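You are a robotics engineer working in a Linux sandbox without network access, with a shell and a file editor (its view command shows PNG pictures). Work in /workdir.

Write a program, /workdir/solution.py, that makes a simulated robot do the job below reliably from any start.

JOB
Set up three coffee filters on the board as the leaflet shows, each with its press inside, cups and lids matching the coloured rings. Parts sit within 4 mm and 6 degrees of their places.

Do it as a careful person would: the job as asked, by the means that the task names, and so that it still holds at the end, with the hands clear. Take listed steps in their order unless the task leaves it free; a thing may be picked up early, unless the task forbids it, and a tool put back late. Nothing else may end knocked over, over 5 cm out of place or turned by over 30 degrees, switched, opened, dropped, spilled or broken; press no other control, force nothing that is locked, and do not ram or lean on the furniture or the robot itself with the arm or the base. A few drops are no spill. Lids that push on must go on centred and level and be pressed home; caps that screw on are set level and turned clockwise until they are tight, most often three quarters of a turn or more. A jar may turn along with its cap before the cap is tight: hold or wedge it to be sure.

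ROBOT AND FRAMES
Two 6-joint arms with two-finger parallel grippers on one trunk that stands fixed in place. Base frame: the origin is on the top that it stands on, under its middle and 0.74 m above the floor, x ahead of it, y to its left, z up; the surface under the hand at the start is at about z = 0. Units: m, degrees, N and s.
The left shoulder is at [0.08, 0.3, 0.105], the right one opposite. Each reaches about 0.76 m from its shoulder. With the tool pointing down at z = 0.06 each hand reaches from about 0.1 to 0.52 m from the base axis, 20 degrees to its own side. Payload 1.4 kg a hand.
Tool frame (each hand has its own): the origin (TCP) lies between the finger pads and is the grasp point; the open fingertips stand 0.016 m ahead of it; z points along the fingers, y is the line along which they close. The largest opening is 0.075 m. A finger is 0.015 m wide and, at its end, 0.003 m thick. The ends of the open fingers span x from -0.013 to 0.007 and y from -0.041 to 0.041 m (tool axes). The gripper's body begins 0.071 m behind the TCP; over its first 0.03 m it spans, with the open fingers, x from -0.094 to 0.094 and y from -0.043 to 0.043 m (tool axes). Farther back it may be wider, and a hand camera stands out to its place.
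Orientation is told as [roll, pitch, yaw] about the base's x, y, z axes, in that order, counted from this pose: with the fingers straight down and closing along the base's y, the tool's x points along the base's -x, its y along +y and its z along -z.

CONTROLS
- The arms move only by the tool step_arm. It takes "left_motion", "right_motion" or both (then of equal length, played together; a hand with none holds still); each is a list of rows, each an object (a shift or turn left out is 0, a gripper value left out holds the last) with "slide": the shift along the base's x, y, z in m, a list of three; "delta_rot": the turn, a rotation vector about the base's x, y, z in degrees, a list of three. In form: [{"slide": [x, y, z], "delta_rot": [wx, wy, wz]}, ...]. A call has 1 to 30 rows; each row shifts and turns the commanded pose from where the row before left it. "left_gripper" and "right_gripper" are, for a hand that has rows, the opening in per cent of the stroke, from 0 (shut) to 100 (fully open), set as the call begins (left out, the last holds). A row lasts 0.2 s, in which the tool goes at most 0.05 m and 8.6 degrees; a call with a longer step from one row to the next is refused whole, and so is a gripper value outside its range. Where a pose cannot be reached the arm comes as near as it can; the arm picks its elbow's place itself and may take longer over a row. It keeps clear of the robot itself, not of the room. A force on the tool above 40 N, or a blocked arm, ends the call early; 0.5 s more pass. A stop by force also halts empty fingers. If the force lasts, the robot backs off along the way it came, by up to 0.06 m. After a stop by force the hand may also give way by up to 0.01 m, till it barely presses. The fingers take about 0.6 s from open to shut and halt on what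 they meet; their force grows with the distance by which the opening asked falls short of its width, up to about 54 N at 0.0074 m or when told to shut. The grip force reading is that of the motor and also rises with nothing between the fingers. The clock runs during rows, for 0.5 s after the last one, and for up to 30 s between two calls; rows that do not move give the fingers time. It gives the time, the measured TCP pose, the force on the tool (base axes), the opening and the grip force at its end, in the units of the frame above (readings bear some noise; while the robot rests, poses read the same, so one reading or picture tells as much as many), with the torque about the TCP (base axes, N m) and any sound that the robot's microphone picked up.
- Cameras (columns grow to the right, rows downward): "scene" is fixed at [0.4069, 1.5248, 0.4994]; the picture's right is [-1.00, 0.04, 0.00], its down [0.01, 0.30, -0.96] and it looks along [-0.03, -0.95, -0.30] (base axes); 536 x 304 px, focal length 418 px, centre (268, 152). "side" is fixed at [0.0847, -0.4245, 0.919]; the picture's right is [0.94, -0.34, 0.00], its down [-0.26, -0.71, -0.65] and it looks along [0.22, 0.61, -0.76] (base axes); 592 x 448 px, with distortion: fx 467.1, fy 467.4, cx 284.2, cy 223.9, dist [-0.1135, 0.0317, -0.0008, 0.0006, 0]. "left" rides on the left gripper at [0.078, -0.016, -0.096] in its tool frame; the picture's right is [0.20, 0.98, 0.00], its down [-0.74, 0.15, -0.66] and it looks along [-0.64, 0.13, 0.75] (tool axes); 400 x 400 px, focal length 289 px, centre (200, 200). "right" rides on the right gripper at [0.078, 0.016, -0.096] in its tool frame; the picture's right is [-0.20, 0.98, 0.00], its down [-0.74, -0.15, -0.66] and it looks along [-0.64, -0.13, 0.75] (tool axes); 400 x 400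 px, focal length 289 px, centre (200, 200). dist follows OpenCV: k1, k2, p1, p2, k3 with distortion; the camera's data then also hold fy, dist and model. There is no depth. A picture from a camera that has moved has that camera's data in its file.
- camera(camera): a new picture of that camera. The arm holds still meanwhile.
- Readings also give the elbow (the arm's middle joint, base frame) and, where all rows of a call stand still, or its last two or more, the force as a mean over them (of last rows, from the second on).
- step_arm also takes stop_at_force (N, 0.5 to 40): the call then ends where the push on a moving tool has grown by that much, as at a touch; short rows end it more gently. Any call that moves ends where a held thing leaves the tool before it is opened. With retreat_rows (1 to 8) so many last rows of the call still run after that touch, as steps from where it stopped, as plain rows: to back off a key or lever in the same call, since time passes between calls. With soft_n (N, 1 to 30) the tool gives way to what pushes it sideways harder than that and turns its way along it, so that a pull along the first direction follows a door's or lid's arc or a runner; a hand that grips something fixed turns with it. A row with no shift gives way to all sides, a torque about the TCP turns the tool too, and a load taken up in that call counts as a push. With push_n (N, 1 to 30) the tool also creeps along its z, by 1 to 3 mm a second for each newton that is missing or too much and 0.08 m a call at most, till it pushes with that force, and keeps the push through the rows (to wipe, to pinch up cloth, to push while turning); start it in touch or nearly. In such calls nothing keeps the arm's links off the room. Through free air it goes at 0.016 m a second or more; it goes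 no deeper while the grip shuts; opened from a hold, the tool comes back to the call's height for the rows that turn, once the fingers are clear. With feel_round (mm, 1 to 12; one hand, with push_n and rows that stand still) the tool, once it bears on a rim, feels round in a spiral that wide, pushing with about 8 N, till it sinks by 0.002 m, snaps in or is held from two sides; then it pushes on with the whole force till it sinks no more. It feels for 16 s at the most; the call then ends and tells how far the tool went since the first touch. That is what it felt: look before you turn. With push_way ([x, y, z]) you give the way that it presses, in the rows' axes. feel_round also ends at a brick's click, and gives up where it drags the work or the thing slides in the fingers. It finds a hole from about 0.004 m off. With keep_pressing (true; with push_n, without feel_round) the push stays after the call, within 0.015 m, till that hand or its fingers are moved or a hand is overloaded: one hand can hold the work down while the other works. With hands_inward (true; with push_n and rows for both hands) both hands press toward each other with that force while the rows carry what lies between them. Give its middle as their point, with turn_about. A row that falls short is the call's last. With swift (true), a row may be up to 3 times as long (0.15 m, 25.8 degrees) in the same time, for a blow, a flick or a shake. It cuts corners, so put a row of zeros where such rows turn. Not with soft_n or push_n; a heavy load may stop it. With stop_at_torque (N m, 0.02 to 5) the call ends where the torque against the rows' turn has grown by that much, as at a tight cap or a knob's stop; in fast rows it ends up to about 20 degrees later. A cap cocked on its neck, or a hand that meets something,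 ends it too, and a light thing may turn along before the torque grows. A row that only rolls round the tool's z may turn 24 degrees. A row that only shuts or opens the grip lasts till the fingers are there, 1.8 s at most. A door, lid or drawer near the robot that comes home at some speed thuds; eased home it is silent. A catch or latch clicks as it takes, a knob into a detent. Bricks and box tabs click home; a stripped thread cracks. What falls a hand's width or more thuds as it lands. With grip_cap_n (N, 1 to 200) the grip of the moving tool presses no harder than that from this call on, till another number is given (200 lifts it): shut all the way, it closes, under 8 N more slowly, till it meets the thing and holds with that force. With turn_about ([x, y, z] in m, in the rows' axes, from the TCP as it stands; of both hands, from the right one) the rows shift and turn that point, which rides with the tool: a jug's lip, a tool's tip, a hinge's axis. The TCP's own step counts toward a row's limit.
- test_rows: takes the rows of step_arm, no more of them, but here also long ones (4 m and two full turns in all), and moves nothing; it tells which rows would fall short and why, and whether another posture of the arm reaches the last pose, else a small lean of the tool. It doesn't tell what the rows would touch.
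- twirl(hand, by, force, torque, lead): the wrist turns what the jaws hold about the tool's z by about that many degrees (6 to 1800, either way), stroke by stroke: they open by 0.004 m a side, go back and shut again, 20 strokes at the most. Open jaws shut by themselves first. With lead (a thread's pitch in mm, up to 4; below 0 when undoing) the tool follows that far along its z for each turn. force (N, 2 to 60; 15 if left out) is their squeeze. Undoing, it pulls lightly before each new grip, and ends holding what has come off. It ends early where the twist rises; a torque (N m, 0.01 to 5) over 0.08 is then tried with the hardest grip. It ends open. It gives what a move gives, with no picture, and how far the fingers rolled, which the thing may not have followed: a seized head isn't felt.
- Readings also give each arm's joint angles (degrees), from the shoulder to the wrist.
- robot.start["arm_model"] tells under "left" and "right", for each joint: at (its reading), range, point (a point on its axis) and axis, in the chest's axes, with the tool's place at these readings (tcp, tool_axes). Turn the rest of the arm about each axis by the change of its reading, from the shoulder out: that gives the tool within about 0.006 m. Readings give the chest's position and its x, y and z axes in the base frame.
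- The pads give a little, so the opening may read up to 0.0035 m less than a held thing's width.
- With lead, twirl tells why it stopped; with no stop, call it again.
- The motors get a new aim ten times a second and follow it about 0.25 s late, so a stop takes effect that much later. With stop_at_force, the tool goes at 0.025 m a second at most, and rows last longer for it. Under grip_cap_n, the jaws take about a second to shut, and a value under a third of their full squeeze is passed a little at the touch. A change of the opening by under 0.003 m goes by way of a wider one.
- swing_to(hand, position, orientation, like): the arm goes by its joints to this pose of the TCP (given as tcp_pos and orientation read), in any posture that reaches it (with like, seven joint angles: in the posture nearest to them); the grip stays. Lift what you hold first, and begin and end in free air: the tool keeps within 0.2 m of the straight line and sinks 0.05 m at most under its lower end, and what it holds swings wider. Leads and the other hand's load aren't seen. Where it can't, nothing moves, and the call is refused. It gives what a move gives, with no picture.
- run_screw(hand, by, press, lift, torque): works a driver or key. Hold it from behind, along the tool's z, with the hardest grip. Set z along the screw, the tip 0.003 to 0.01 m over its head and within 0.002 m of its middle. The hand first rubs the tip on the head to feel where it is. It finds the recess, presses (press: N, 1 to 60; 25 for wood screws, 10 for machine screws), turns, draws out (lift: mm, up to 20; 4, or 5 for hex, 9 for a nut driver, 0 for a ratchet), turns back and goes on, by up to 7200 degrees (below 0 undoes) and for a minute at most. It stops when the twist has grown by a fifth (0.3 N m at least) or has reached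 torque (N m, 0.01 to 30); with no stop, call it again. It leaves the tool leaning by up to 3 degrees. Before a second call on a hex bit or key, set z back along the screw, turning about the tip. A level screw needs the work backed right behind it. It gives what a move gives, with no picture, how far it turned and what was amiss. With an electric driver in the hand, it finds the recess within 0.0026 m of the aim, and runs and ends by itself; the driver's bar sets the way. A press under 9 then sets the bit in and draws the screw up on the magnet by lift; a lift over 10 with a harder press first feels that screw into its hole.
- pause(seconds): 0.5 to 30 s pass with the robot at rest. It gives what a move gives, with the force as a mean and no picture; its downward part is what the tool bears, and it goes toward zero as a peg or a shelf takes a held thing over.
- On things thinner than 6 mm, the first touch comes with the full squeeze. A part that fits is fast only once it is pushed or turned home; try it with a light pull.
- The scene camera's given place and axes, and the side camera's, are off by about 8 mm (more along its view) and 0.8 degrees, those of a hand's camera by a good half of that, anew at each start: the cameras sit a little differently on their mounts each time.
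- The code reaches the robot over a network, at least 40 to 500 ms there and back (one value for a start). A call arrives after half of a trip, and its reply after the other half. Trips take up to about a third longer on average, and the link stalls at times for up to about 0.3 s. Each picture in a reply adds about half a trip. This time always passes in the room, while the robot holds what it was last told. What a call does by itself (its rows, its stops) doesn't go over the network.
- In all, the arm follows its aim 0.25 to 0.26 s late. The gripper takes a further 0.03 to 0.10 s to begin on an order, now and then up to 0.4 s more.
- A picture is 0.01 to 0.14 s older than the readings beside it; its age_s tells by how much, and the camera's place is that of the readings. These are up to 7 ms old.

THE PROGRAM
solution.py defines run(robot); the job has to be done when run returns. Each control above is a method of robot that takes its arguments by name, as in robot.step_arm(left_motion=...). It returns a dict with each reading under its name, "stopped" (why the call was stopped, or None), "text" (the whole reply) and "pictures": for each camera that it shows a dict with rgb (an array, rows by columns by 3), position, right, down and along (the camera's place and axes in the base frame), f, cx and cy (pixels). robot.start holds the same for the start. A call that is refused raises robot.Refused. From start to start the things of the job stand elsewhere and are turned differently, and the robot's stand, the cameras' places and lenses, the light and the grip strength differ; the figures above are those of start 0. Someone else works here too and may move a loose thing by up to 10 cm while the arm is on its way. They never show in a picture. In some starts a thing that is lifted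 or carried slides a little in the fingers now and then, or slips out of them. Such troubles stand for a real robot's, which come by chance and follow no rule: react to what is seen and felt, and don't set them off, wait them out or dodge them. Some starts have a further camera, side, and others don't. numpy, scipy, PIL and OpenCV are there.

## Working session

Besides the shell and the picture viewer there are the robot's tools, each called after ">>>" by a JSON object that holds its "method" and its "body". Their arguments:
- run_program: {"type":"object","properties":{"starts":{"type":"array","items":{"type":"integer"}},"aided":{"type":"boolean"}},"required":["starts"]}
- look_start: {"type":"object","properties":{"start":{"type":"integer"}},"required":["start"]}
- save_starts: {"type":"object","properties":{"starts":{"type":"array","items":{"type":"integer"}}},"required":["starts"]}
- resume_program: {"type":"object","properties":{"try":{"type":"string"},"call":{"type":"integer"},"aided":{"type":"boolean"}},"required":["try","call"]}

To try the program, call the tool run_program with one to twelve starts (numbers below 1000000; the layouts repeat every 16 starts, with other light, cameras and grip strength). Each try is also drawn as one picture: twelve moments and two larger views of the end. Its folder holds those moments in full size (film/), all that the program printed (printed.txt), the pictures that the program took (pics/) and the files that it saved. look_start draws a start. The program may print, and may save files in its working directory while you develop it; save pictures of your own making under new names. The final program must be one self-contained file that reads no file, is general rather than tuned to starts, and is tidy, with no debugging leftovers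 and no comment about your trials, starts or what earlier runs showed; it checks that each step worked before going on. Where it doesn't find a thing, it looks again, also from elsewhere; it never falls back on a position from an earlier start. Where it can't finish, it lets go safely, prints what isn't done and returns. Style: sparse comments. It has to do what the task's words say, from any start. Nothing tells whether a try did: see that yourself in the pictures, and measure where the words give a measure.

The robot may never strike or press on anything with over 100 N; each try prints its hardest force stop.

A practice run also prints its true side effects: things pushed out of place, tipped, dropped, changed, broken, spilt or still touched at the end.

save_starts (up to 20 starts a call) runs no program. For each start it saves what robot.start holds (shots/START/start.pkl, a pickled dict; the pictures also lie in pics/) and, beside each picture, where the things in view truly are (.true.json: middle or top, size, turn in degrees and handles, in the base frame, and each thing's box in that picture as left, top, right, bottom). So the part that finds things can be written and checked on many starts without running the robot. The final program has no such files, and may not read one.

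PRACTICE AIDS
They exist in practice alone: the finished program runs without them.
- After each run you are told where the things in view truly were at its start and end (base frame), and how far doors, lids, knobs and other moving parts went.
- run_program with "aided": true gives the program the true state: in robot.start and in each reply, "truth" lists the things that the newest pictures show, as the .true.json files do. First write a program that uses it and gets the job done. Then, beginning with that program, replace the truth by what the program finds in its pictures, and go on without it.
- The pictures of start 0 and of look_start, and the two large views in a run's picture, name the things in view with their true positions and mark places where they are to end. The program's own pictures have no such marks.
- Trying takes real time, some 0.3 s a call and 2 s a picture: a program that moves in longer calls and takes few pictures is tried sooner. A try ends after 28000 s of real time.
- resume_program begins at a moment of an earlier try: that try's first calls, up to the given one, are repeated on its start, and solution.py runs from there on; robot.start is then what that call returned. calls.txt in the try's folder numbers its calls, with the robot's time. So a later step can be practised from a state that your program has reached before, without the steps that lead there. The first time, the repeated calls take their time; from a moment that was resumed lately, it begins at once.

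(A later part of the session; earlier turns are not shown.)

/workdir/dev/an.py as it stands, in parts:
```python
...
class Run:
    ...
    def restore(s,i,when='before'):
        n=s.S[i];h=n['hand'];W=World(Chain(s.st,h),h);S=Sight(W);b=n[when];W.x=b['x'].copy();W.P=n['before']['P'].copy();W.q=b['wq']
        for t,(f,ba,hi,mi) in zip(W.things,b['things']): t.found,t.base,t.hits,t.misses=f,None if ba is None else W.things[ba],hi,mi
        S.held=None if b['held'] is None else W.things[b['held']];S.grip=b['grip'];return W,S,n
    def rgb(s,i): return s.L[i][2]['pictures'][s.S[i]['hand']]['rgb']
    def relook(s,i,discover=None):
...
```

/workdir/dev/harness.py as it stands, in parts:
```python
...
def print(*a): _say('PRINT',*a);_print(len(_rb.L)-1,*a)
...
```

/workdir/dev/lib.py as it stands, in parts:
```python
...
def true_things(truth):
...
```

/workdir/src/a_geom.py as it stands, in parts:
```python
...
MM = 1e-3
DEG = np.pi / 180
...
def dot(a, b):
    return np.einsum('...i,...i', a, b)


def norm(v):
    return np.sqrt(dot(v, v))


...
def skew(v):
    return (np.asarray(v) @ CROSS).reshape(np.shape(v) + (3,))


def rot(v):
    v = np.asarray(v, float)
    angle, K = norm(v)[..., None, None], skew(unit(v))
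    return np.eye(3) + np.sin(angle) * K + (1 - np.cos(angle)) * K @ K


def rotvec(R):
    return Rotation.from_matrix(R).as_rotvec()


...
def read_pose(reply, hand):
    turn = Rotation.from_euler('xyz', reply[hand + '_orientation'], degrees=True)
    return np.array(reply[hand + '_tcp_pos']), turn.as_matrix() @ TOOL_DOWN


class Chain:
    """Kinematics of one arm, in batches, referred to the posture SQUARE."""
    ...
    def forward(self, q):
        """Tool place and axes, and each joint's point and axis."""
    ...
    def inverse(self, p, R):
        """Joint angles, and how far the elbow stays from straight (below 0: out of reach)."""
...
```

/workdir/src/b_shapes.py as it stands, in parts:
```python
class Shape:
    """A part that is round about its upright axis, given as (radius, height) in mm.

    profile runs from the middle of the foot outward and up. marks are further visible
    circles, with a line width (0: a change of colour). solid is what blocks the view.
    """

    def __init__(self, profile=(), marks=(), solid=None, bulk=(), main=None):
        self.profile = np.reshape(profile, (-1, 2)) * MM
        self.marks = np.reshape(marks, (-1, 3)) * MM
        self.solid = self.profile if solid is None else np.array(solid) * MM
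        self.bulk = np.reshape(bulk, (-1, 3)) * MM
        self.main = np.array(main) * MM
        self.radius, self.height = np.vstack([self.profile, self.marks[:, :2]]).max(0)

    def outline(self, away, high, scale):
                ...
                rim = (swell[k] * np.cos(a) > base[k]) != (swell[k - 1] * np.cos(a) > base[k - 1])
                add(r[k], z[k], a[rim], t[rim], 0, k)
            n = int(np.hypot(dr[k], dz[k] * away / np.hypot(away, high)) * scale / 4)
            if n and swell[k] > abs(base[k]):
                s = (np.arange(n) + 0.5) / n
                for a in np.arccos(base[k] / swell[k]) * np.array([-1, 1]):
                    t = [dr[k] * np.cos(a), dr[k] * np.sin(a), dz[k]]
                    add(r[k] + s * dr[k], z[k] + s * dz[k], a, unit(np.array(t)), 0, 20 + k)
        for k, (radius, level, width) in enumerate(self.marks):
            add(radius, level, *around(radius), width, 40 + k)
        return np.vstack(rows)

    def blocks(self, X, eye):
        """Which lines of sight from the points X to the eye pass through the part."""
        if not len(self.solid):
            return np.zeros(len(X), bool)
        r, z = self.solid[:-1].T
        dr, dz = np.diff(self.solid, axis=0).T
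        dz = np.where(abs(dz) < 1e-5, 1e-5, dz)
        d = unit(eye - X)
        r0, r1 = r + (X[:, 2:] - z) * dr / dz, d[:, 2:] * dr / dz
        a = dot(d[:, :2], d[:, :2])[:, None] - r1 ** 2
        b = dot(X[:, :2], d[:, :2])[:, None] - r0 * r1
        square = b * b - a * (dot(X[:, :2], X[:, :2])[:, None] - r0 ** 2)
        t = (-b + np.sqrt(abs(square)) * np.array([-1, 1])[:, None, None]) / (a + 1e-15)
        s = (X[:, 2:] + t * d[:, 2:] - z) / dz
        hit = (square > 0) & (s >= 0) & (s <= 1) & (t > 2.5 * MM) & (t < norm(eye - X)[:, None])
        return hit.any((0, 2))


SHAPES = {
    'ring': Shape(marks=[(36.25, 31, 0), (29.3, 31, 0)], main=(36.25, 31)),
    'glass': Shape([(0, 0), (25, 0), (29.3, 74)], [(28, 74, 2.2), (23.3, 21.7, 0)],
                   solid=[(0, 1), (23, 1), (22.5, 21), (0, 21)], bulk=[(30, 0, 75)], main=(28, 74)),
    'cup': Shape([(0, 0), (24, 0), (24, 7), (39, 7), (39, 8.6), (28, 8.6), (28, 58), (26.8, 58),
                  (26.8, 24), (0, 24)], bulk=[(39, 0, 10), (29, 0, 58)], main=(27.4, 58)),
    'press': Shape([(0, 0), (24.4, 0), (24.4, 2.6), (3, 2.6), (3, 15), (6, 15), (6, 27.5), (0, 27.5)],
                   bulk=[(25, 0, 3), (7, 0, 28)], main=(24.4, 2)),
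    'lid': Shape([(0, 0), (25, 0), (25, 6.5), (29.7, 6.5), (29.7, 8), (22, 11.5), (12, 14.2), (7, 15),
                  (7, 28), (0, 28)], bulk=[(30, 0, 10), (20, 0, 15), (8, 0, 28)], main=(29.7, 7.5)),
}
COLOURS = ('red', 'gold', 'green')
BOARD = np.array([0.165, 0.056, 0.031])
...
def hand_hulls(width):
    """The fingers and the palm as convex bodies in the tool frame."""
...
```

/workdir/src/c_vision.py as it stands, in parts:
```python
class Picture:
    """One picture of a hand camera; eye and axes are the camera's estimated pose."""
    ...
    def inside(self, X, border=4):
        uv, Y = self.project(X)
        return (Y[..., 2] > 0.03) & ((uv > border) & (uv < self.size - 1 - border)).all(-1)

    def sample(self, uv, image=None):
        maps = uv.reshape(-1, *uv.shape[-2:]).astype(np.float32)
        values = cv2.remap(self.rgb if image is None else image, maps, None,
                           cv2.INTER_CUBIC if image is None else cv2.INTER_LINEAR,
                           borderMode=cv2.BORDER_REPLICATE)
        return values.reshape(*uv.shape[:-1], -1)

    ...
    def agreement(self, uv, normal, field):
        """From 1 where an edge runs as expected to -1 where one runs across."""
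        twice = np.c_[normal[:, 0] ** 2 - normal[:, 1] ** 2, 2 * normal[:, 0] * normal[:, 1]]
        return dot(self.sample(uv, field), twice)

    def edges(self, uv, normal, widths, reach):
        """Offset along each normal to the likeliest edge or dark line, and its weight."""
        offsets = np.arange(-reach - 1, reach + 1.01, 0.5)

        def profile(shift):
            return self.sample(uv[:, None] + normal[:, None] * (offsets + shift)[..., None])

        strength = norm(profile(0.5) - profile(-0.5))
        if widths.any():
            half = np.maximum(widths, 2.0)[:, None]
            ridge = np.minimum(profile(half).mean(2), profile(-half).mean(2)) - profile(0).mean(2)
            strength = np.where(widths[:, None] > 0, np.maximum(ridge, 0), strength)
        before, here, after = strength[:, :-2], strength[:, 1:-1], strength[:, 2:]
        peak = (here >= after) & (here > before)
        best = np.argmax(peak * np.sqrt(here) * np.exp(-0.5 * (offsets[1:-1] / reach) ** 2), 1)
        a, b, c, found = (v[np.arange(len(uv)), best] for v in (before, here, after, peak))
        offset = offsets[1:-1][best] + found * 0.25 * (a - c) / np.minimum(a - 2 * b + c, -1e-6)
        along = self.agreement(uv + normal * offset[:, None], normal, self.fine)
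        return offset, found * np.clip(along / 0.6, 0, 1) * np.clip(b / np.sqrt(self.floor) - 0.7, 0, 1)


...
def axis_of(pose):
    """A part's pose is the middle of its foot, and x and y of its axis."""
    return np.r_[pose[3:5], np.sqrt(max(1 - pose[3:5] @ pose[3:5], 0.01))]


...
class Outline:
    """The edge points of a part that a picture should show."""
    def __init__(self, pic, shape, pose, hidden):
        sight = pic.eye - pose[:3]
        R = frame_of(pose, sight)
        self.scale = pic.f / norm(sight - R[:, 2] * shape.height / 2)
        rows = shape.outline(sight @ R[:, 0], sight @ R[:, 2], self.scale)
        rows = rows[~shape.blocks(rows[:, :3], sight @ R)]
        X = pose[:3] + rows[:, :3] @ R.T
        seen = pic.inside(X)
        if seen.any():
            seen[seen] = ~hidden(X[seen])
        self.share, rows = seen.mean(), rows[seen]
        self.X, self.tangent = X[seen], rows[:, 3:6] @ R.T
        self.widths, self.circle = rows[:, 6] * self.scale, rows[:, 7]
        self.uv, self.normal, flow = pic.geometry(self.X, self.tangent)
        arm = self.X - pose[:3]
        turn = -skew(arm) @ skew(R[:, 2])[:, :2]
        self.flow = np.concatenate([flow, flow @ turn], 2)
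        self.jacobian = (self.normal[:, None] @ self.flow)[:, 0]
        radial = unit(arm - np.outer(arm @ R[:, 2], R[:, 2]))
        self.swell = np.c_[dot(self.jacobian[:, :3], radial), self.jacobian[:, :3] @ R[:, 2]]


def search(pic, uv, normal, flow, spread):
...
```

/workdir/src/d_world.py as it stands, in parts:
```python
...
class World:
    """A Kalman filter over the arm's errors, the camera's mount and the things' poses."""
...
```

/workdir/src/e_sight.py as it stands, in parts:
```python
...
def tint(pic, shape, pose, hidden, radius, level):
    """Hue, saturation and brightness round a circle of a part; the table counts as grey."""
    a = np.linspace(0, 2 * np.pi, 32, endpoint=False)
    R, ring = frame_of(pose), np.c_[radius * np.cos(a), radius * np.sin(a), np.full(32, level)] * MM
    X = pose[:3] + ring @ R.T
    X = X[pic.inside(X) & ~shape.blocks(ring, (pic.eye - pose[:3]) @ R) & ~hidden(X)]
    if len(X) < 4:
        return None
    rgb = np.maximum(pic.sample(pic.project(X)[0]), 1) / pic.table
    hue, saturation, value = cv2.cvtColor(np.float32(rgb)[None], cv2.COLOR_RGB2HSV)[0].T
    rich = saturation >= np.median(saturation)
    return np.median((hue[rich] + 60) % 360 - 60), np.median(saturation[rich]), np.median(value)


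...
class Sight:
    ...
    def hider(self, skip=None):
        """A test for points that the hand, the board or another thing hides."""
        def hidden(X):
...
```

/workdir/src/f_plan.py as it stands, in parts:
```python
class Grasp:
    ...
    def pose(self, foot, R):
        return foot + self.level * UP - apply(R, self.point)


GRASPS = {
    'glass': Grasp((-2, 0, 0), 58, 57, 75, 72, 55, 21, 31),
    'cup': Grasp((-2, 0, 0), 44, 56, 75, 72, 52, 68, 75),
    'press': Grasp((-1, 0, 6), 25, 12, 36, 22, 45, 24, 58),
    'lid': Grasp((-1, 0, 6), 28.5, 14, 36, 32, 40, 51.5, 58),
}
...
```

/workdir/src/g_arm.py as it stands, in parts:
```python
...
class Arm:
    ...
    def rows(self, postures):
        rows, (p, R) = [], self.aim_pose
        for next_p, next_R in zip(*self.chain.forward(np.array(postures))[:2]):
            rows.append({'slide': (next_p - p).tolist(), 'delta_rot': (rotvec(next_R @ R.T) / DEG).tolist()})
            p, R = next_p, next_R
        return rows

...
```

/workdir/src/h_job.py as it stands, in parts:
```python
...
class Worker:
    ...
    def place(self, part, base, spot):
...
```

View /workdir/view/a.png

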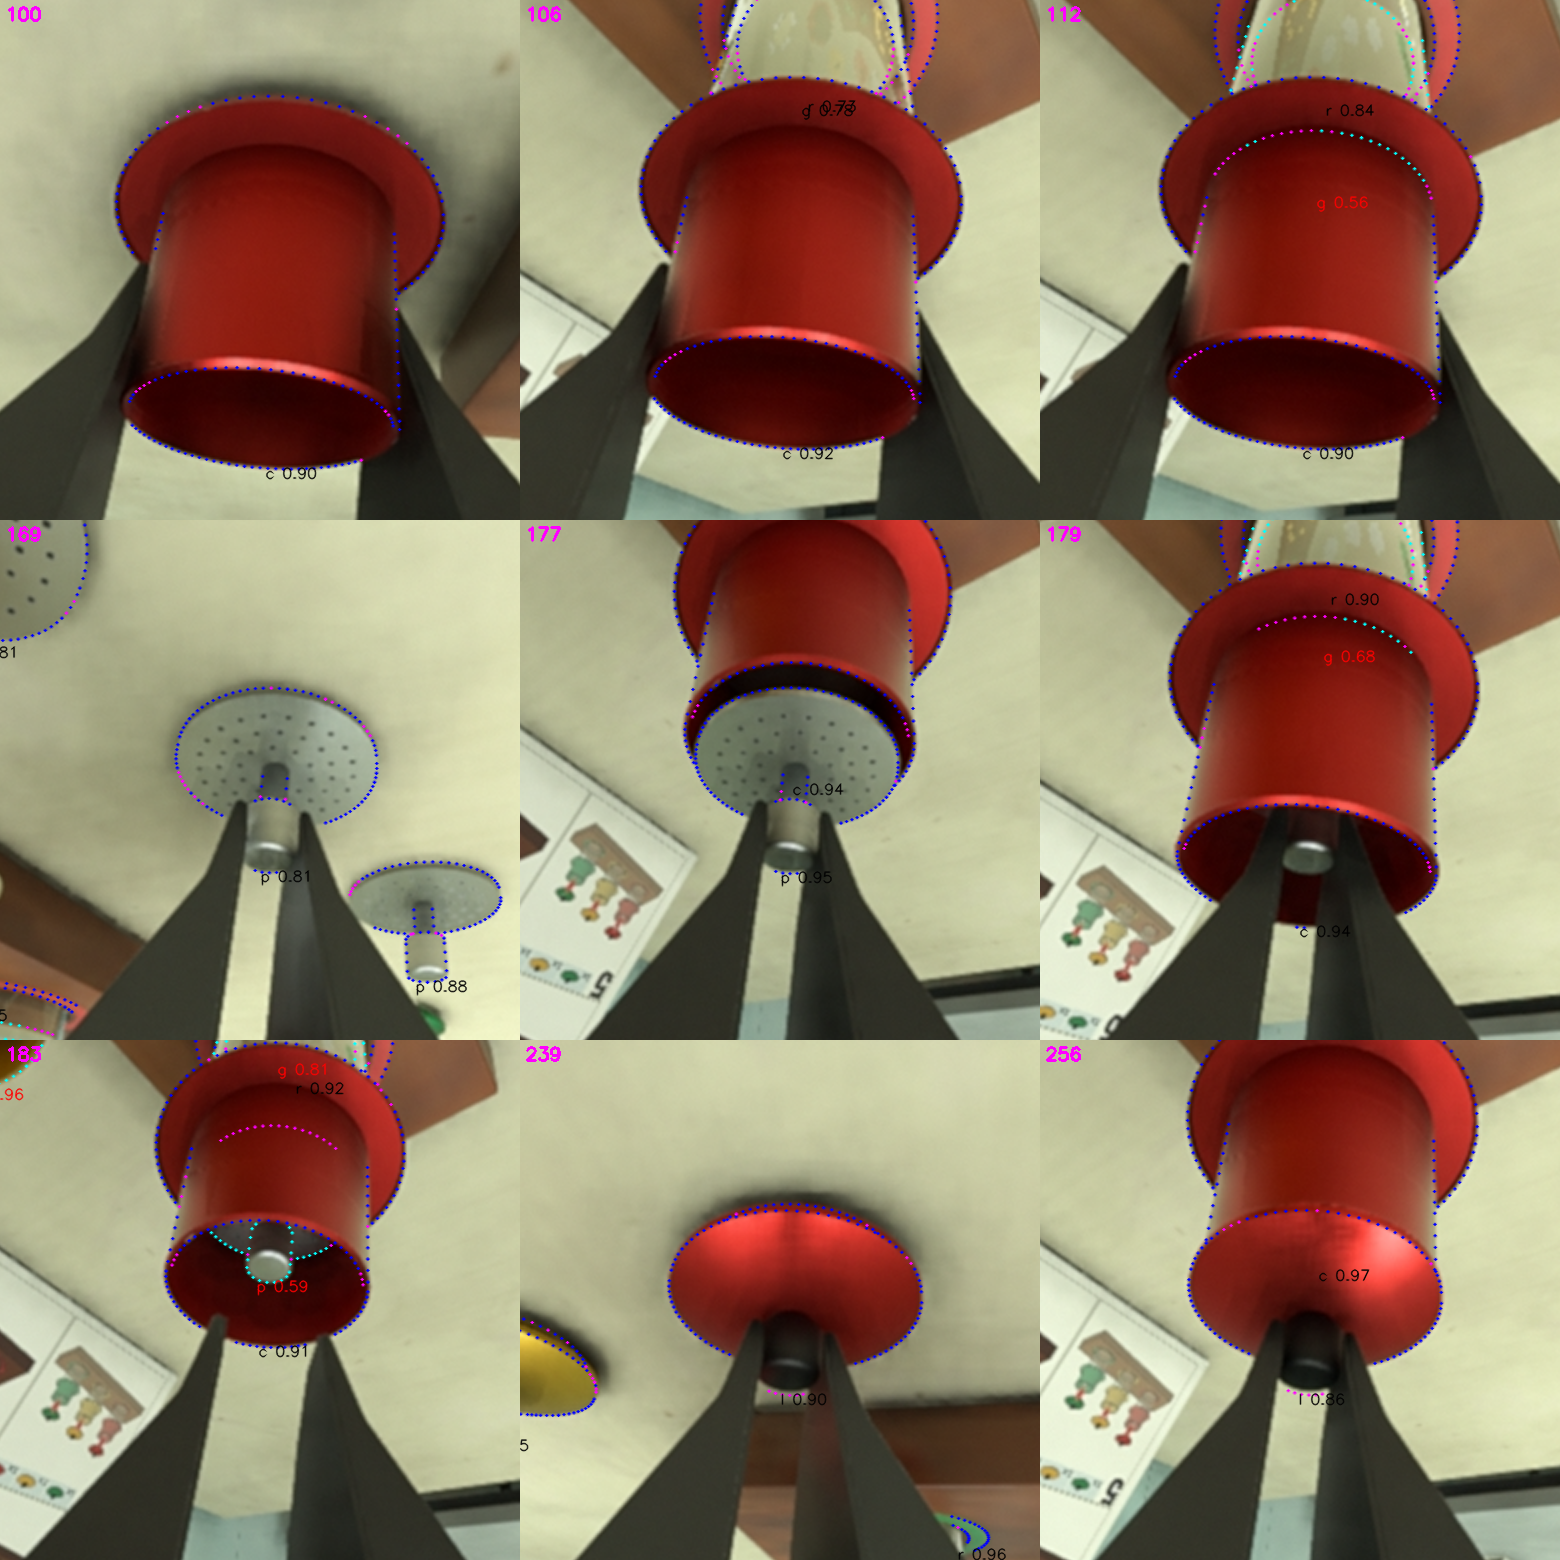

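```bash
cd /workdir; python - <<'EOF'
s=open('src/b_shapes.py').read()
s=s.replace('''    profile runs from the middle of the foot outward and up. marks are further visible
    circles, with a line width (0: a change of colour). solid is what blocks the view.
''','''    profile runs from the middle of the foot outward and up. marks are further visible
    circles, with a band's width (0: a change of colour). bulk is a set of cylinders (radius,
    bottom, top) that holds the part, and main is the circle by which it is found.
''')
s=s.replace("marks=(), solid=None, bulk=(), main=None","marks=(), bulk=(), main=None")
s=s.replace("        self.solid = self.profile if solid is None else np.array(solid) * MM\n","")
s=s.replace("        for k, (radius, level, width) in enumerate(self.marks):\n","        if rows:\n            edges = np.vstack(rows)\n            rows = [edges[~self.blocks(edges[:, :3], np.array([away, 0, high]), 2.5 * MM)]]\n        for k, (radius, level, width) in enumerate(self.marks):\n")
s=s.replace("def blocks(self, X, eye):","def blocks(self, X, eye, skin=0):").replace("self.solid","self.profile").replace("(t > 2.5 * MM)","(t > skin)")
a=s.index("SHAPES = {");b=s.index("COLOURS =")
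s=s[:a]+'''SHAPES = {
    'ring': Shape(marks=[(36.25, 31, 0), (29.3, 31, 0)], main=(36.25, 31)),
    'glass': Shape([(0, 0), (25, 0), (29.4, 74.5)], [(28.1, 74.8, 2.6), (23.5, 21.7, 0)],
                   bulk=[(30, 0, 75)], main=(28.1, 74.8)),
    'cup': Shape([(0, 0), (24, 0), (24, 6.5), (39, 6.5), (39, 8.4), (28, 8.4), (28, 57.5), (26.6, 58),
                  (26.6, 22), (0, 22)], bulk=[(39, 0, 10), (29, 0, 58)], main=(27.4, 58)),
    'press': Shape([(0, 0), (24.4, 0), (24.4, 2.6), (3, 2.6), (3, 15), (6, 15), (5.8, 27.3), (0, 27.3)],
                   bulk=[(25, 0, 3), (7, 0, 28)], main=(24.4, 2)),
    'lid': Shape([(0, 0), (25, 0), (25, 6), (29.7, 6), (29.7, 8), (22, 11.5), (12, 14.2), (7, 15),
                  (6.6, 27), (0, 27)], bulk=[(30, 0, 10), (20, 0, 15), (8, 0, 28)], main=(29.7, 7.5)),
}
'''+s[b:]
open('src/b_shapes.py','w').write(s)
s=open('src/c_vision.py').read()
s=s.replace("        rows = rows[~shape.blocks(rows[:, :3], sight @ R)]\n","")
s=s.replace("        self.widths, self.circle = rows[:, 6] * self.scale, rows[:, 7]\n","")
s=s.replace("self.jacobian[:, :3] @ R[:, 2]]\n","self.jacobian[:, :3] @ R[:, 2]]\n        self.widths, self.circle = rows[:, 6] * abs(self.swell[:, 0]), rows[:, 7]\n")
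a=s.index("    def edges(");b=s.index("        before, here, after")
s=s[:a]+'''    def edges(self, uv, normal, widths, reach):
        """Offset along each normal to the likeliest edge or band, and its weight."""
        offsets = np.arange(-reach - 1, reach + 1.01, 0.5)
        half = np.where(widths > 0, np.maximum(widths / 2, 1.0), 0)[:, None]

        def slope(shift):
            points = uv[:, None] + normal[:, None] * (offsets + shift)[..., None]
            return self.sample(points + normal[:, None] / 2) - self.sample(points - normal[:, None] / 2)

        strength = np.sqrt(np.maximum(dot(slope(half), slope(-half)) * np.where(half > 0, -1, 1), 0))
'''+s[b:]
s=s.replace("        along = self.agreement(uv + normal * offset[:, None], normal, self.fine)\n","        along = np.mean([self.agreement(uv + normal * (offset[:, None] + s), normal, self.fine) for s in (half, -half)], 0)\n")
open('src/c_vision.py','w').write(s)
s=open('src/e_sight.py').read()
s=s.replace("    X = X[pic.inside(X) & ~shape.blocks(ring, (pic.eye - pose[:3]) @ R) & ~hidden(X)]\n","    own = shape.blocks(ring, (pic.eye - pose[:3]) @ R, 2.5 * MM) & (shape is not SHAPES['glass'])\n    X = X[pic.inside(X) & ~own & ~hidden(X)]\n")
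open('src/e_sight.py','w').write(s)
s=open('src/f_plan.py').read()
s=s.replace("58, 57, 75, 72, 55, 21, 31)","58, 57, 75, 72, 55, 19.5, 31)").replace("72, 52, 68, 75)","72, 52, 68.5, 75)").replace("22, 45, 24, 58)","22, 45, 22, 58)").replace("32, 40, 51.5, 58)","32, 40, 52, 58)")
open('src/f_plan.py','w').write(s)
EOF
cat > dev/cal.py <<'EOF'
exec(open('/workdir/dev/an.py').read())
# bundle adjustment of the shapes against the truth
D=[]
for name in sys.argv[1:]:
    r=Run(name)
    for i in sorted(r.S):
        if 'truth' not in r.L[i][2] or (r.S[i]['caller'][0] in('place',) and i%2): continue
        W,S,n=r.restore(i,'after');S.pic=Picture(r.L[i][2]['pictures'][n['hand']]);S.hulls=hand_hulls(n['width']);S.pic.eye,S.pic.axes=n['eye'],n['axes'];T=true_things(r.L[i][2]['truth']);items=[]
        for t in W.things:
            if not t.found: continue
            c=[p for k,_,p in T if k==t.kind and norm(p-W.place(t))<0.02]
            f=[x for x in n['fits'] if x[0]==str(t) and x[1]>0.5 and norm(x[5][:3]-W.place(t))<0.005]
            if c and f: items.append((t,c[0],np.array([.35*MM,.35*MM,.03*MM,.05*DEG,.05*DEG]) if t.base is None and t is not S.held else np.array([.4*MM,.4*MM,.4*MM,2*DEG,2*DEG])))
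        if items: D.append((W,S,items))
idx={};P0=[]
for k,sh in SHAPES.items():
    for j in range(len(sh.profile)): idx[k,j]=len(P0);P0+=list(sh.profile[j])
    for j in range(len(sh.marks)): idx[k,40+j]=len(P0);P0+=list(sh.marks[j,:2])
P0=np.array(P0);P=P0.copy();N=len(P)
for it,reach in enumerate((2.5,2.5,2,2,1.5)):
    H=np.eye(N)/(1*MM)**2;b=-(P-P0)/(1*MM)**2;keep=[];Q={k:[] for k in SHAPES}
    for W,S,items in D:
        pic=S.pic;m=6+5*len(items);A=[];O=[];Wt=[];Hp=np.zeros(m);bp=np.zeros(m);Hp[:6]=1/np.r_[[20*MM]*3,[3*DEG]*3]**2
        for j,(t,p,sg) in enumerate(items):
            s=slice(6+5*j,11+5*j);pose=W.pose(t);Hp[s]=1/sg**2;bp[s]=(np.r_[p,0,0]-pose)/sg**2;l=Outline(pic,t.shape,pose,S.hider(t))
            if len(l.uv)<12: continue
            o,w=pic.edges(l.uv,l.normal,l.widths,reach);a=np.zeros((len(o),m+N));G=l.jacobian[:,:3];a[:,:3]=-G;a[:,3:6]=(G[:,None]@skew(l.X-pic.eye))[:,0];a[:,s]=l.jacobian
            for u,c in enumerate(l.circle.astype(int)):
                if 20<=c<40:
                    z=(l.X[u]-pose[:3])@axis_of(pose);z0,z1=t.shape.profile[c-20:c-18,1];f=np.clip((z-z0)/(z1-z0),0,1);a[u,m+idx[t.kind,c-20]:][:2]=l.swell[u]*(1-f);a[u,m+idx[t.kind,c-19]:][:2]=l.swell[u]*f
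                else: a[u,m+idx[t.kind,c]:][:2]=l.swell[u]
            A.append(a);O.append(o);Wt.append(w/(1+(o/reach*1.5)**2)**2/0.7**2);Q[t.kind].append(np.mean(w*(abs(o)<0.8+0.3*MM*l.scale)))
        if not A: keep.append(None);continue
        A=np.vstack(A);O=np.concatenate(O);Wt=np.concatenate(Wt);HH=A.T*Wt@A;bb=A.T@(Wt*O);Hc=HH[:m,:m]+np.diag(Hp);bc=bb[:m]+bp;K=np.linalg.solve(Hc,HH[:m,m:])
        H+=HH[m:,m:]-HH[m:,:m]@K;b+=bb[m:]-K.T@bc;keep.append((np.linalg.solve(Hc,bc),K))
    d=np.linalg.solve(H,b)*(it>0);P+=d;sd=np.sqrt(np.diag(np.linalg.inv(H)))
    for (W,S,items),kp in zip(D,keep):
        if kp is None: continue
        x=kp[0]-kp[1]@d;S.pic.eye=S.pic.eye+x[:3];S.pic.axes=rot(x[3:6])@S.pic.axes
        for j,(t,p,sg) in enumerate(items): W.x[t.slot]+=x[6+5*j:11+5*j]
    for (k,j),a in idx.items():
        (SHAPES[k].profile[j] if j<40 else SHAPES[k].marks[j-40])[:2]=P[a:a+2]
    print({k:round(float(np.median(v)),2) for k,v in Q.items()})
for k in SHAPES: print(k,[(j,)+tuple(round(float(P[a+u]/MM),2) if sd[a+u]<0.3*MM else None for u in(0,1)) for (kk,j),a in idx.items() if kk==k and sd[a:a+2].min()<0.3*MM])
EOF
time python dev/cal.py 007_start0 & python dev/cal.py 007_start1 > /tmp/o2; wait; tail -5 /tmp/o2
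```

```text
{'ring': 0.93, 'glass': 0.62, 'cup': 0.85, 'press': 0.88, 'lid': 0.88}
{'ring': 0.93, 'glass': 0.7, 'cup': 0.89, 'press': 0.88, 'lid': 0.93}
{'ring': 0.95, 'glass': 0.72, 'cup': 0.92, 'press': 0.89, 'lid': 0.94}
{'ring': 0.96, 'glass': 0.73, 'cup': 0.92, 'press': 0.89, 'lid': 0.94}
{'ring': 0.96, 'glass': 0.73, 'cup': 0.93, 'press': 0.89, 'lid': 0.94}
ring [(40, 36.05, 31.17), (41, 29.72, 31.26)]
glass [(1, 25.17, 1.14), (2, 29.68, None), (40, 28.42, 73.84), (41, 23.2, 21.16)]
cup [(1, None, -0.34), (3, 37.7, 5.32), (4, 38.83, 8.52), (5, 28.15, None), (6, 27.94, 56.93), (7, 27.32, 57.25)]
press [(1, 24.25, 1.18), (2, 24.3, 2.86), (3, 3.38, None), (4, 3.55, None), (5, 6.53, 15.98), (6, 6.36, 27.21)]
lid [(1, 23.33, None), (3, 29.64, 7.41), (4, 29.53, 8.09), (7, 6.88, None), (8, 6.92, 27.17)]
ring [(40, 35.93, 31.04), (41, 29.77, 31.05)]
glass [(1, 25.08, 0.84), (2, 29.64, None), (40, 28.42, 73.44), (41, 23.2, 20.73)]
cup [(3, 37.62, 5.26), (4, 38.96, 8.5), (5, 28.02, None), (6, 28.05, 56.95), (7, 27.48, 57.38)]
press [(1, 24.08, 1.8), (2, 24.19, 3.28), (3, 3.39, None), (4, 3.44, None), (5, 6.49, 16.39), (6, 6.27, 27.66)]
lid [(1, 23.07, None), (3, 29.62, 7.06), (4, 29.57, 8.13), (7, 7.12, None), (8, 6.97, 27.22)]
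real	1m8.834s
user	0m54.984s
sys	0m5.169s
```

```bash
cd /workdir; python - <<'EOF'
s=open('src/b_shapes.py').read()
a=s.index("SHAPES = {");b=s.index("COLOURS =")
s=s[:a]+'''SHAPES = {
    'ring': Shape(marks=[(36, 31.1, 0), (29.75, 31.1, 0)], main=(36, 31)),
    'glass': Shape([(0, 1), (25.1, 1), (29.6, 74)], [(28.4, 73.7, 2.4), (23.2, 21, 0)],
                   bulk=[(30, 0, 75)], main=(28.4, 73.7)),
    'cup': Shape([(0, 0), (24, 0), (24, 5.3), (37.6, 5.3), (38.9, 8.5), (28.1, 8.5), (28, 57), (27.4, 57.3),
                  (26.6, 22), (0, 22)], bulk=[(39, 0, 10), (29, 0, 58)], main=(27.6, 57.2)),
    'press': Shape([(0, 1.4), (24.2, 1.4), (24.25, 3), (3.4, 3), (3.4, 16.2), (6.5, 16.2), (6.3, 27.4), (0, 27.4)],
                   bulk=[(25, 0, 3), (7, 0, 28)], main=(24.25, 2.5)),
    'lid': Shape([(0, 0), (23.2, 0), (23.2, 7.2), (29.6, 7.2), (29.55, 8.1), (22, 11.5), (12, 14.2), (7, 15),
                  (6.95, 27.2), (0, 27.2)], bulk=[(30, 0, 10), (20, 0, 15), (8, 0, 28)], main=(29.6, 7.7)),
}
'''+s[b:]
open('src/b_shapes.py','w').write(s)
EOF
cat >> dev/an.py <<'EOF'
def moves(r,h):
    ch=Chain(r.st,h);p,R=read_pose(r.st,h);q=c=ch.inverse(p,R)[0];out=[]
    for i,(n,k,rep) in enumerate(r.L):
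        if n!='step_arm' or h+'_motion' not in k: continue
        C=[c]
        for row in k[h+'_motion']: p=p+row.get('slide',0);R=rot(np.array(row.get('delta_rot',[0,0,0]))*DEG)@R;C.append(ch.inverse(p,R)[0])
        q2=ch.inverse(*read_pose(rep,h))[0];out.append((i,np.array(C)/DEG,q/DEG,q2/DEG,rep));q,c=q2,C[-1]
        if rep['stopped'] or 'out of reach' in rep['text']: p,R=read_pose(rep,h);c=q2
    return out
EOF
python -c "
exec(open('dev/an.py').read())
np.set_printoptions(precision=2,formatter={'float':'{:6.2f}'.format})
r=Run('007_start0')
for i,C,q,q2,rep in moves(r,'left'):
    if 26<i<40 or 82<i<91 or 144<i<160 or 242<i<257: print(i,'%2d'%len(C),'dc',(C[-1]-C[0])[:4],'dq',(q2-q)[:4],'lag',C[-1]-q2,np.round(rep['left_wrist_force'][2],1))
"
```

```text
27 14 dc [ 12.04 -14.57  18.52  -2.89] dq [ 11.72 -15.85  17.72  -2.25] lag [  0.44  -0.19   0.11  -0.60   0.48   0.37] -0.7
29  6 dc [  0.48  -2.39   4.58  -4.46] dq [  0.68  -1.47   4.34  -3.99] lag [  0.24  -1.11   0.34  -1.06   0.18   0.39] -0.5
31  3 dc [ -0.50  -0.76  -0.86   0.00] dq [ -0.25  -1.16  -0.04  -0.50] lag [ -0.01  -0.71  -0.48  -0.57   0.17   0.23] -1.6
32  3 dc [ -0.12  -0.00   0.41  -0.00] dq [ -0.08   0.07  -0.02  -0.05] lag [ -0.04  -0.77  -0.05  -0.52   0.21   0.30] 0.0
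33  3 dc [ -0.00  -0.06   0.48  -0.00] dq [  0.08  -0.05   0.27   0.08] lag [ -0.13  -0.78   0.15  -0.60   0.12   0.13] -1.6
34  3 dc [ -0.11  -0.00   0.12  -0.00] dq [ -0.09  -0.00   0.23  -0.13] lag [ -0.15  -0.78   0.04  -0.46   0.16   0.22] -0.6
36  7 dc [  0.53   1.61   2.88  -3.33] dq [  0.20   0.63   2.46  -2.99] lag [  0.18   0.20   0.46  -0.80   0.15   0.26] 0.8
38  5 dc [  0.00   0.00   0.00   0.00] dq [  0.00   0.02   0.06  -0.08] lag [  0.18   0.18   0.40  -0.72   0.25   0.25] 0.4
39  2 dc [  0.00   0.00   0.00   0.00] dq [  0.00   0.00   0.00   0.00] lag [  0.18   0.18   0.40  -0.72   0.25   0.25] 0.1
83  6 dc [  0.43   1.60   1.94  -2.50] dq [  0.42   0.51   2.13  -2.55] lag [  0.28   0.42   0.02  -0.78   0.11   0.16] 0.9
85  3 dc [ -0.59   0.16  -0.61   0.00] dq [ -0.29   0.42  -0.04  -0.09] lag [ -0.02   0.15  -0.56  -0.69   0.14   0.25] -1.6
86  3 dc [ -0.08  -1.30   0.10   0.00] dq [ -0.01  -0.54   0.02  -0.08] lag [ -0.09  -0.61  -0.48  -0.61   0.16   0.25] -1.5
88  7 dc [  0.00   1.62   2.87  -3.42] dq [ -0.06   0.65   2.40  -3.25] lag [ -0.02   0.36  -0.00  -0.78   0.05   0.21] -0.6
90  5 dc [  0.00   0.00   0.00   0.00] dq [ -0.17   0.05   0.06  -0.31] lag [  0.15   0.30  -0.07  -0.46   0.23   0.37] 0.5
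145 19 dc [-45.68 -12.07  -3.42  17.68] dq [-45.18 -12.48  -4.48  18.37] lag [ -0.42  -0.38   0.52  -0.74  -0.32  -0.33] 1.3
147  3 dc [ -0.47  -1.48   2.81  -2.73] dq [ -0.89  -1.17   2.80  -2.54] lag [  0.00  -0.69   0.54  -0.93  -0.15  -0.16] 1.3
149  3 dc [  0.61  -0.27  -0.00   0.00] dq [  0.35  -0.33  -0.02   0.05] lag [  0.27  -0.63   0.57  -0.98  -0.12  -0.11] -0.8
150  3 dc [  0.23   1.51  -1.01  -0.00] dq [  0.11   0.33  -0.07  -0.46] lag [  0.38   0.55  -0.38  -0.52  -0.02  -0.13] -0.9
151  3 dc [ -0.00  -1.95   0.50   0.00] dq [  0.16  -0.74  -0.04  -0.03] lag [  0.22  -0.65   0.15  -0.49  -0.07  -0.10] 0.2
152  3 dc [ -0.53   1.49   0.56  -0.00] dq [ -0.34   0.62   0.46  -0.07] lag [  0.03   0.22   0.25  -0.42   0.04   0.04] -0.3
154  3 dc [ -0.00  -1.63   0.19   0.00] dq [  0.05  -0.75   0.13  -0.08] lag [ -0.02  -0.66   0.31  -0.34  -0.01   0.08] -0.1
155  3 dc [ -0.00  -0.00   0.15  -0.00] dq [ -0.07  -0.02   0.07   0.05] lag [  0.05  -0.64   0.39  -0.39  -0.03   0.05] -0.2
157  7 dc [ -0.00  -0.14   2.96  -2.82] dq [  0.05  -0.83   2.52  -2.29] lag [  0.00   0.05   0.84  -0.92  -0.12  -0.00] 3.9
159  5 dc [  0.00   0.00   0.00   0.00] dq [  0.07  -0.11   0.07  -0.07] lag [ -0.07   0.16   0.76  -0.85  -0.11   0.02] 0.1
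244  6 dc [  0.06  -2.30   5.81  -4.57] dq [  0.16  -1.52   5.75  -5.21] lag [  0.30  -0.81   0.74  -0.65   0.24   0.51] 1.9
246  3 dc [  0.23  -0.95   1.09   0.00] dq [  0.24  -1.11   1.41  -0.09] lag [  0.28  -0.65   0.42  -0.56   0.20   0.19] 2.0
247  3 dc [ -0.00   0.96  -1.01  -0.00] dq [  0.00   0.00  -0.15  -0.15] lag [  0.28   0.30  -0.44  -0.41   0.20   0.19] -2.1
249  3 dc [ -0.42  -0.18   1.12   0.00] dq [ -0.13  -0.05   0.51  -0.26] lag [ -0.01   0.17   0.18  -0.15   0.17   0.13] 1.6
250  3 dc [ -0.15  -0.33  -0.00   0.00] dq [ -0.13  -0.05   0.02   0.03] lag [ -0.03  -0.11   0.16  -0.18   0.19   0.16] 0.3
251  3 dc [  0.00  -0.26  -0.60   0.00] dq [  0.04   0.04  -0.25   0.02] lag [ -0.07  -0.41  -0.19  -0.20  -0.27   0.03] -1.5
252  3 dc [  0.49  -0.28   0.84   0.00] dq [  0.25  -0.05   0.32   0.02] lag [  0.17  -0.64   0.33  -0.21  -0.21   0.17] -0.1
254  3 dc [  0.15  -0.20  -0.91  -0.00] dq [  0.17  -0.09  -0.54   0.14] lag [  0.15  -0.75  -0.04  -0.35  -0.27   0.01] -1.8
255  7 dc [  0.00  -0.79   4.44  -3.44] dq [  0.01  -0.75   3.66  -3.11] lag [  0.13  -0.79   0.74  -0.68  -0.28  -0.00] 2.5
```

```bash
cd /workdir; python -c "
exec(open('dev/an.py').read())
for name in ('007_start0','007_start1'):
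  r=Run(name);W=World(Chain(r.st,'left'),'left');E=[]
  for i,n in sorted(r.S.items()):
    d=r.L[i][2]['pictures']['left'];p,R=W.chain.forward(n['q'])[:2];A=np.array([d['right'],d['down'],d['along']]).T
    E.append(np.r_[i,(d['position']-p-R@W.lens)/MM,rotvec(A@(R@W.lens_axes).T)/DEG*10,rotvec((R@W.lens_axes).T@A)/DEG*10,d['age_s']*100])
  E=np.array(E);m=np.median(E,0);print(m,(1.48*np.median(abs(E-m),0)).round(2).tolist());print(E[norm(E[:,1:4]-m[1:4])>0.7]-np.r_[0,m[1:4],np.zeros(7)]);print(E[::15])
print(d['position'],d['right'])
"
```

```text
[154.5  -0.6   0.9   0.7  -0.1  -0.7  -1.3  -0.4  -1.1   0.6   3.6] [110.26, 0.15, 0.19, 0.16, 0.35, 0.37, 0.41, 0.35, 0.48, 0.46, 1.18]
[[55.   0.6 -0.  -0.7  0.  -1.1 -0.9 -1.  -0.8  0.5  2.3]]
[[  5.   -0.6   1.    0.4  -0.1  -0.7  -1.7   0.8  -0.1   1.6   2.9]
 [ 43.   -0.7   1.    0.4  -0.3  -1.1  -1.6  -0.9  -1.3   1.1   2.4]
 [ 84.   -0.6   1.1   0.8  -0.5  -0.5  -1.7  -0.6  -1.6   0.6   4.7]
 [123.   -0.7   0.8   0.8  -0.   -0.3  -1.   -0.2  -0.9   0.3   4.9]
 [162.   -0.6   0.9   0.8   0.2  -0.9  -1.   -0.7  -0.7   0.9   5. ]
 [196.   -0.4   1.    0.6  -0.7  -1.1  -1.7  -1.1  -1.8   0.4   2.3]
 [239.   -0.7   1.2   0.5  -0.1  -0.8  -1.5  -0.4  -1.1   1.3   3.3]
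 [278.   -0.4   0.9   0.7   0.2  -0.4  -1.4  -0.3  -1.1   0.9   3.9]]
[168.   -0.1   0.9   0.5   0.5   0.3   0.1   0.4   0.3   0.2   3.3] [118.4, 0.13, 0.15, 0.12, 0.34, 0.3, 0.36, 0.36, 0.41, 0.31, 1.18]
[]
[[  5.    0.    0.9   0.7   0.8   0.1   0.3  -0.7  -0.5  -0.1   4.9]
 [ 44.   -0.4   1.    0.8   0.4   0.4  -0.4   0.4  -0.2   0.6   3.9]
 [ 86.   -0.2   1.1   0.4   1.    0.5   0.1   0.9   0.4   0.4   2.8]
 [139.   -0.2   1.    0.6   0.4  -0.2   0.5  -0.3   0.5   0.2   1.9]
 [172.   -0.1   1.    0.7   0.2   0.2  -0.4   0.3  -0.2   0.2   4.9]
 [209.   -0.    1.    0.5   0.1   0.5  -0.2   0.6  -0.2   0.    4.8]
 [250.   -0.1   1.    0.6   0.8   0.5  -0.1   0.6   0.3   0.7   2.8]
 [292.   -0.1   0.9   0.7   0.2   0.6   0.5   0.6   0.5  -0.2   3. ]]
[0.2 0.1 0.3] [ 0.5  0.8 -0.1]
```

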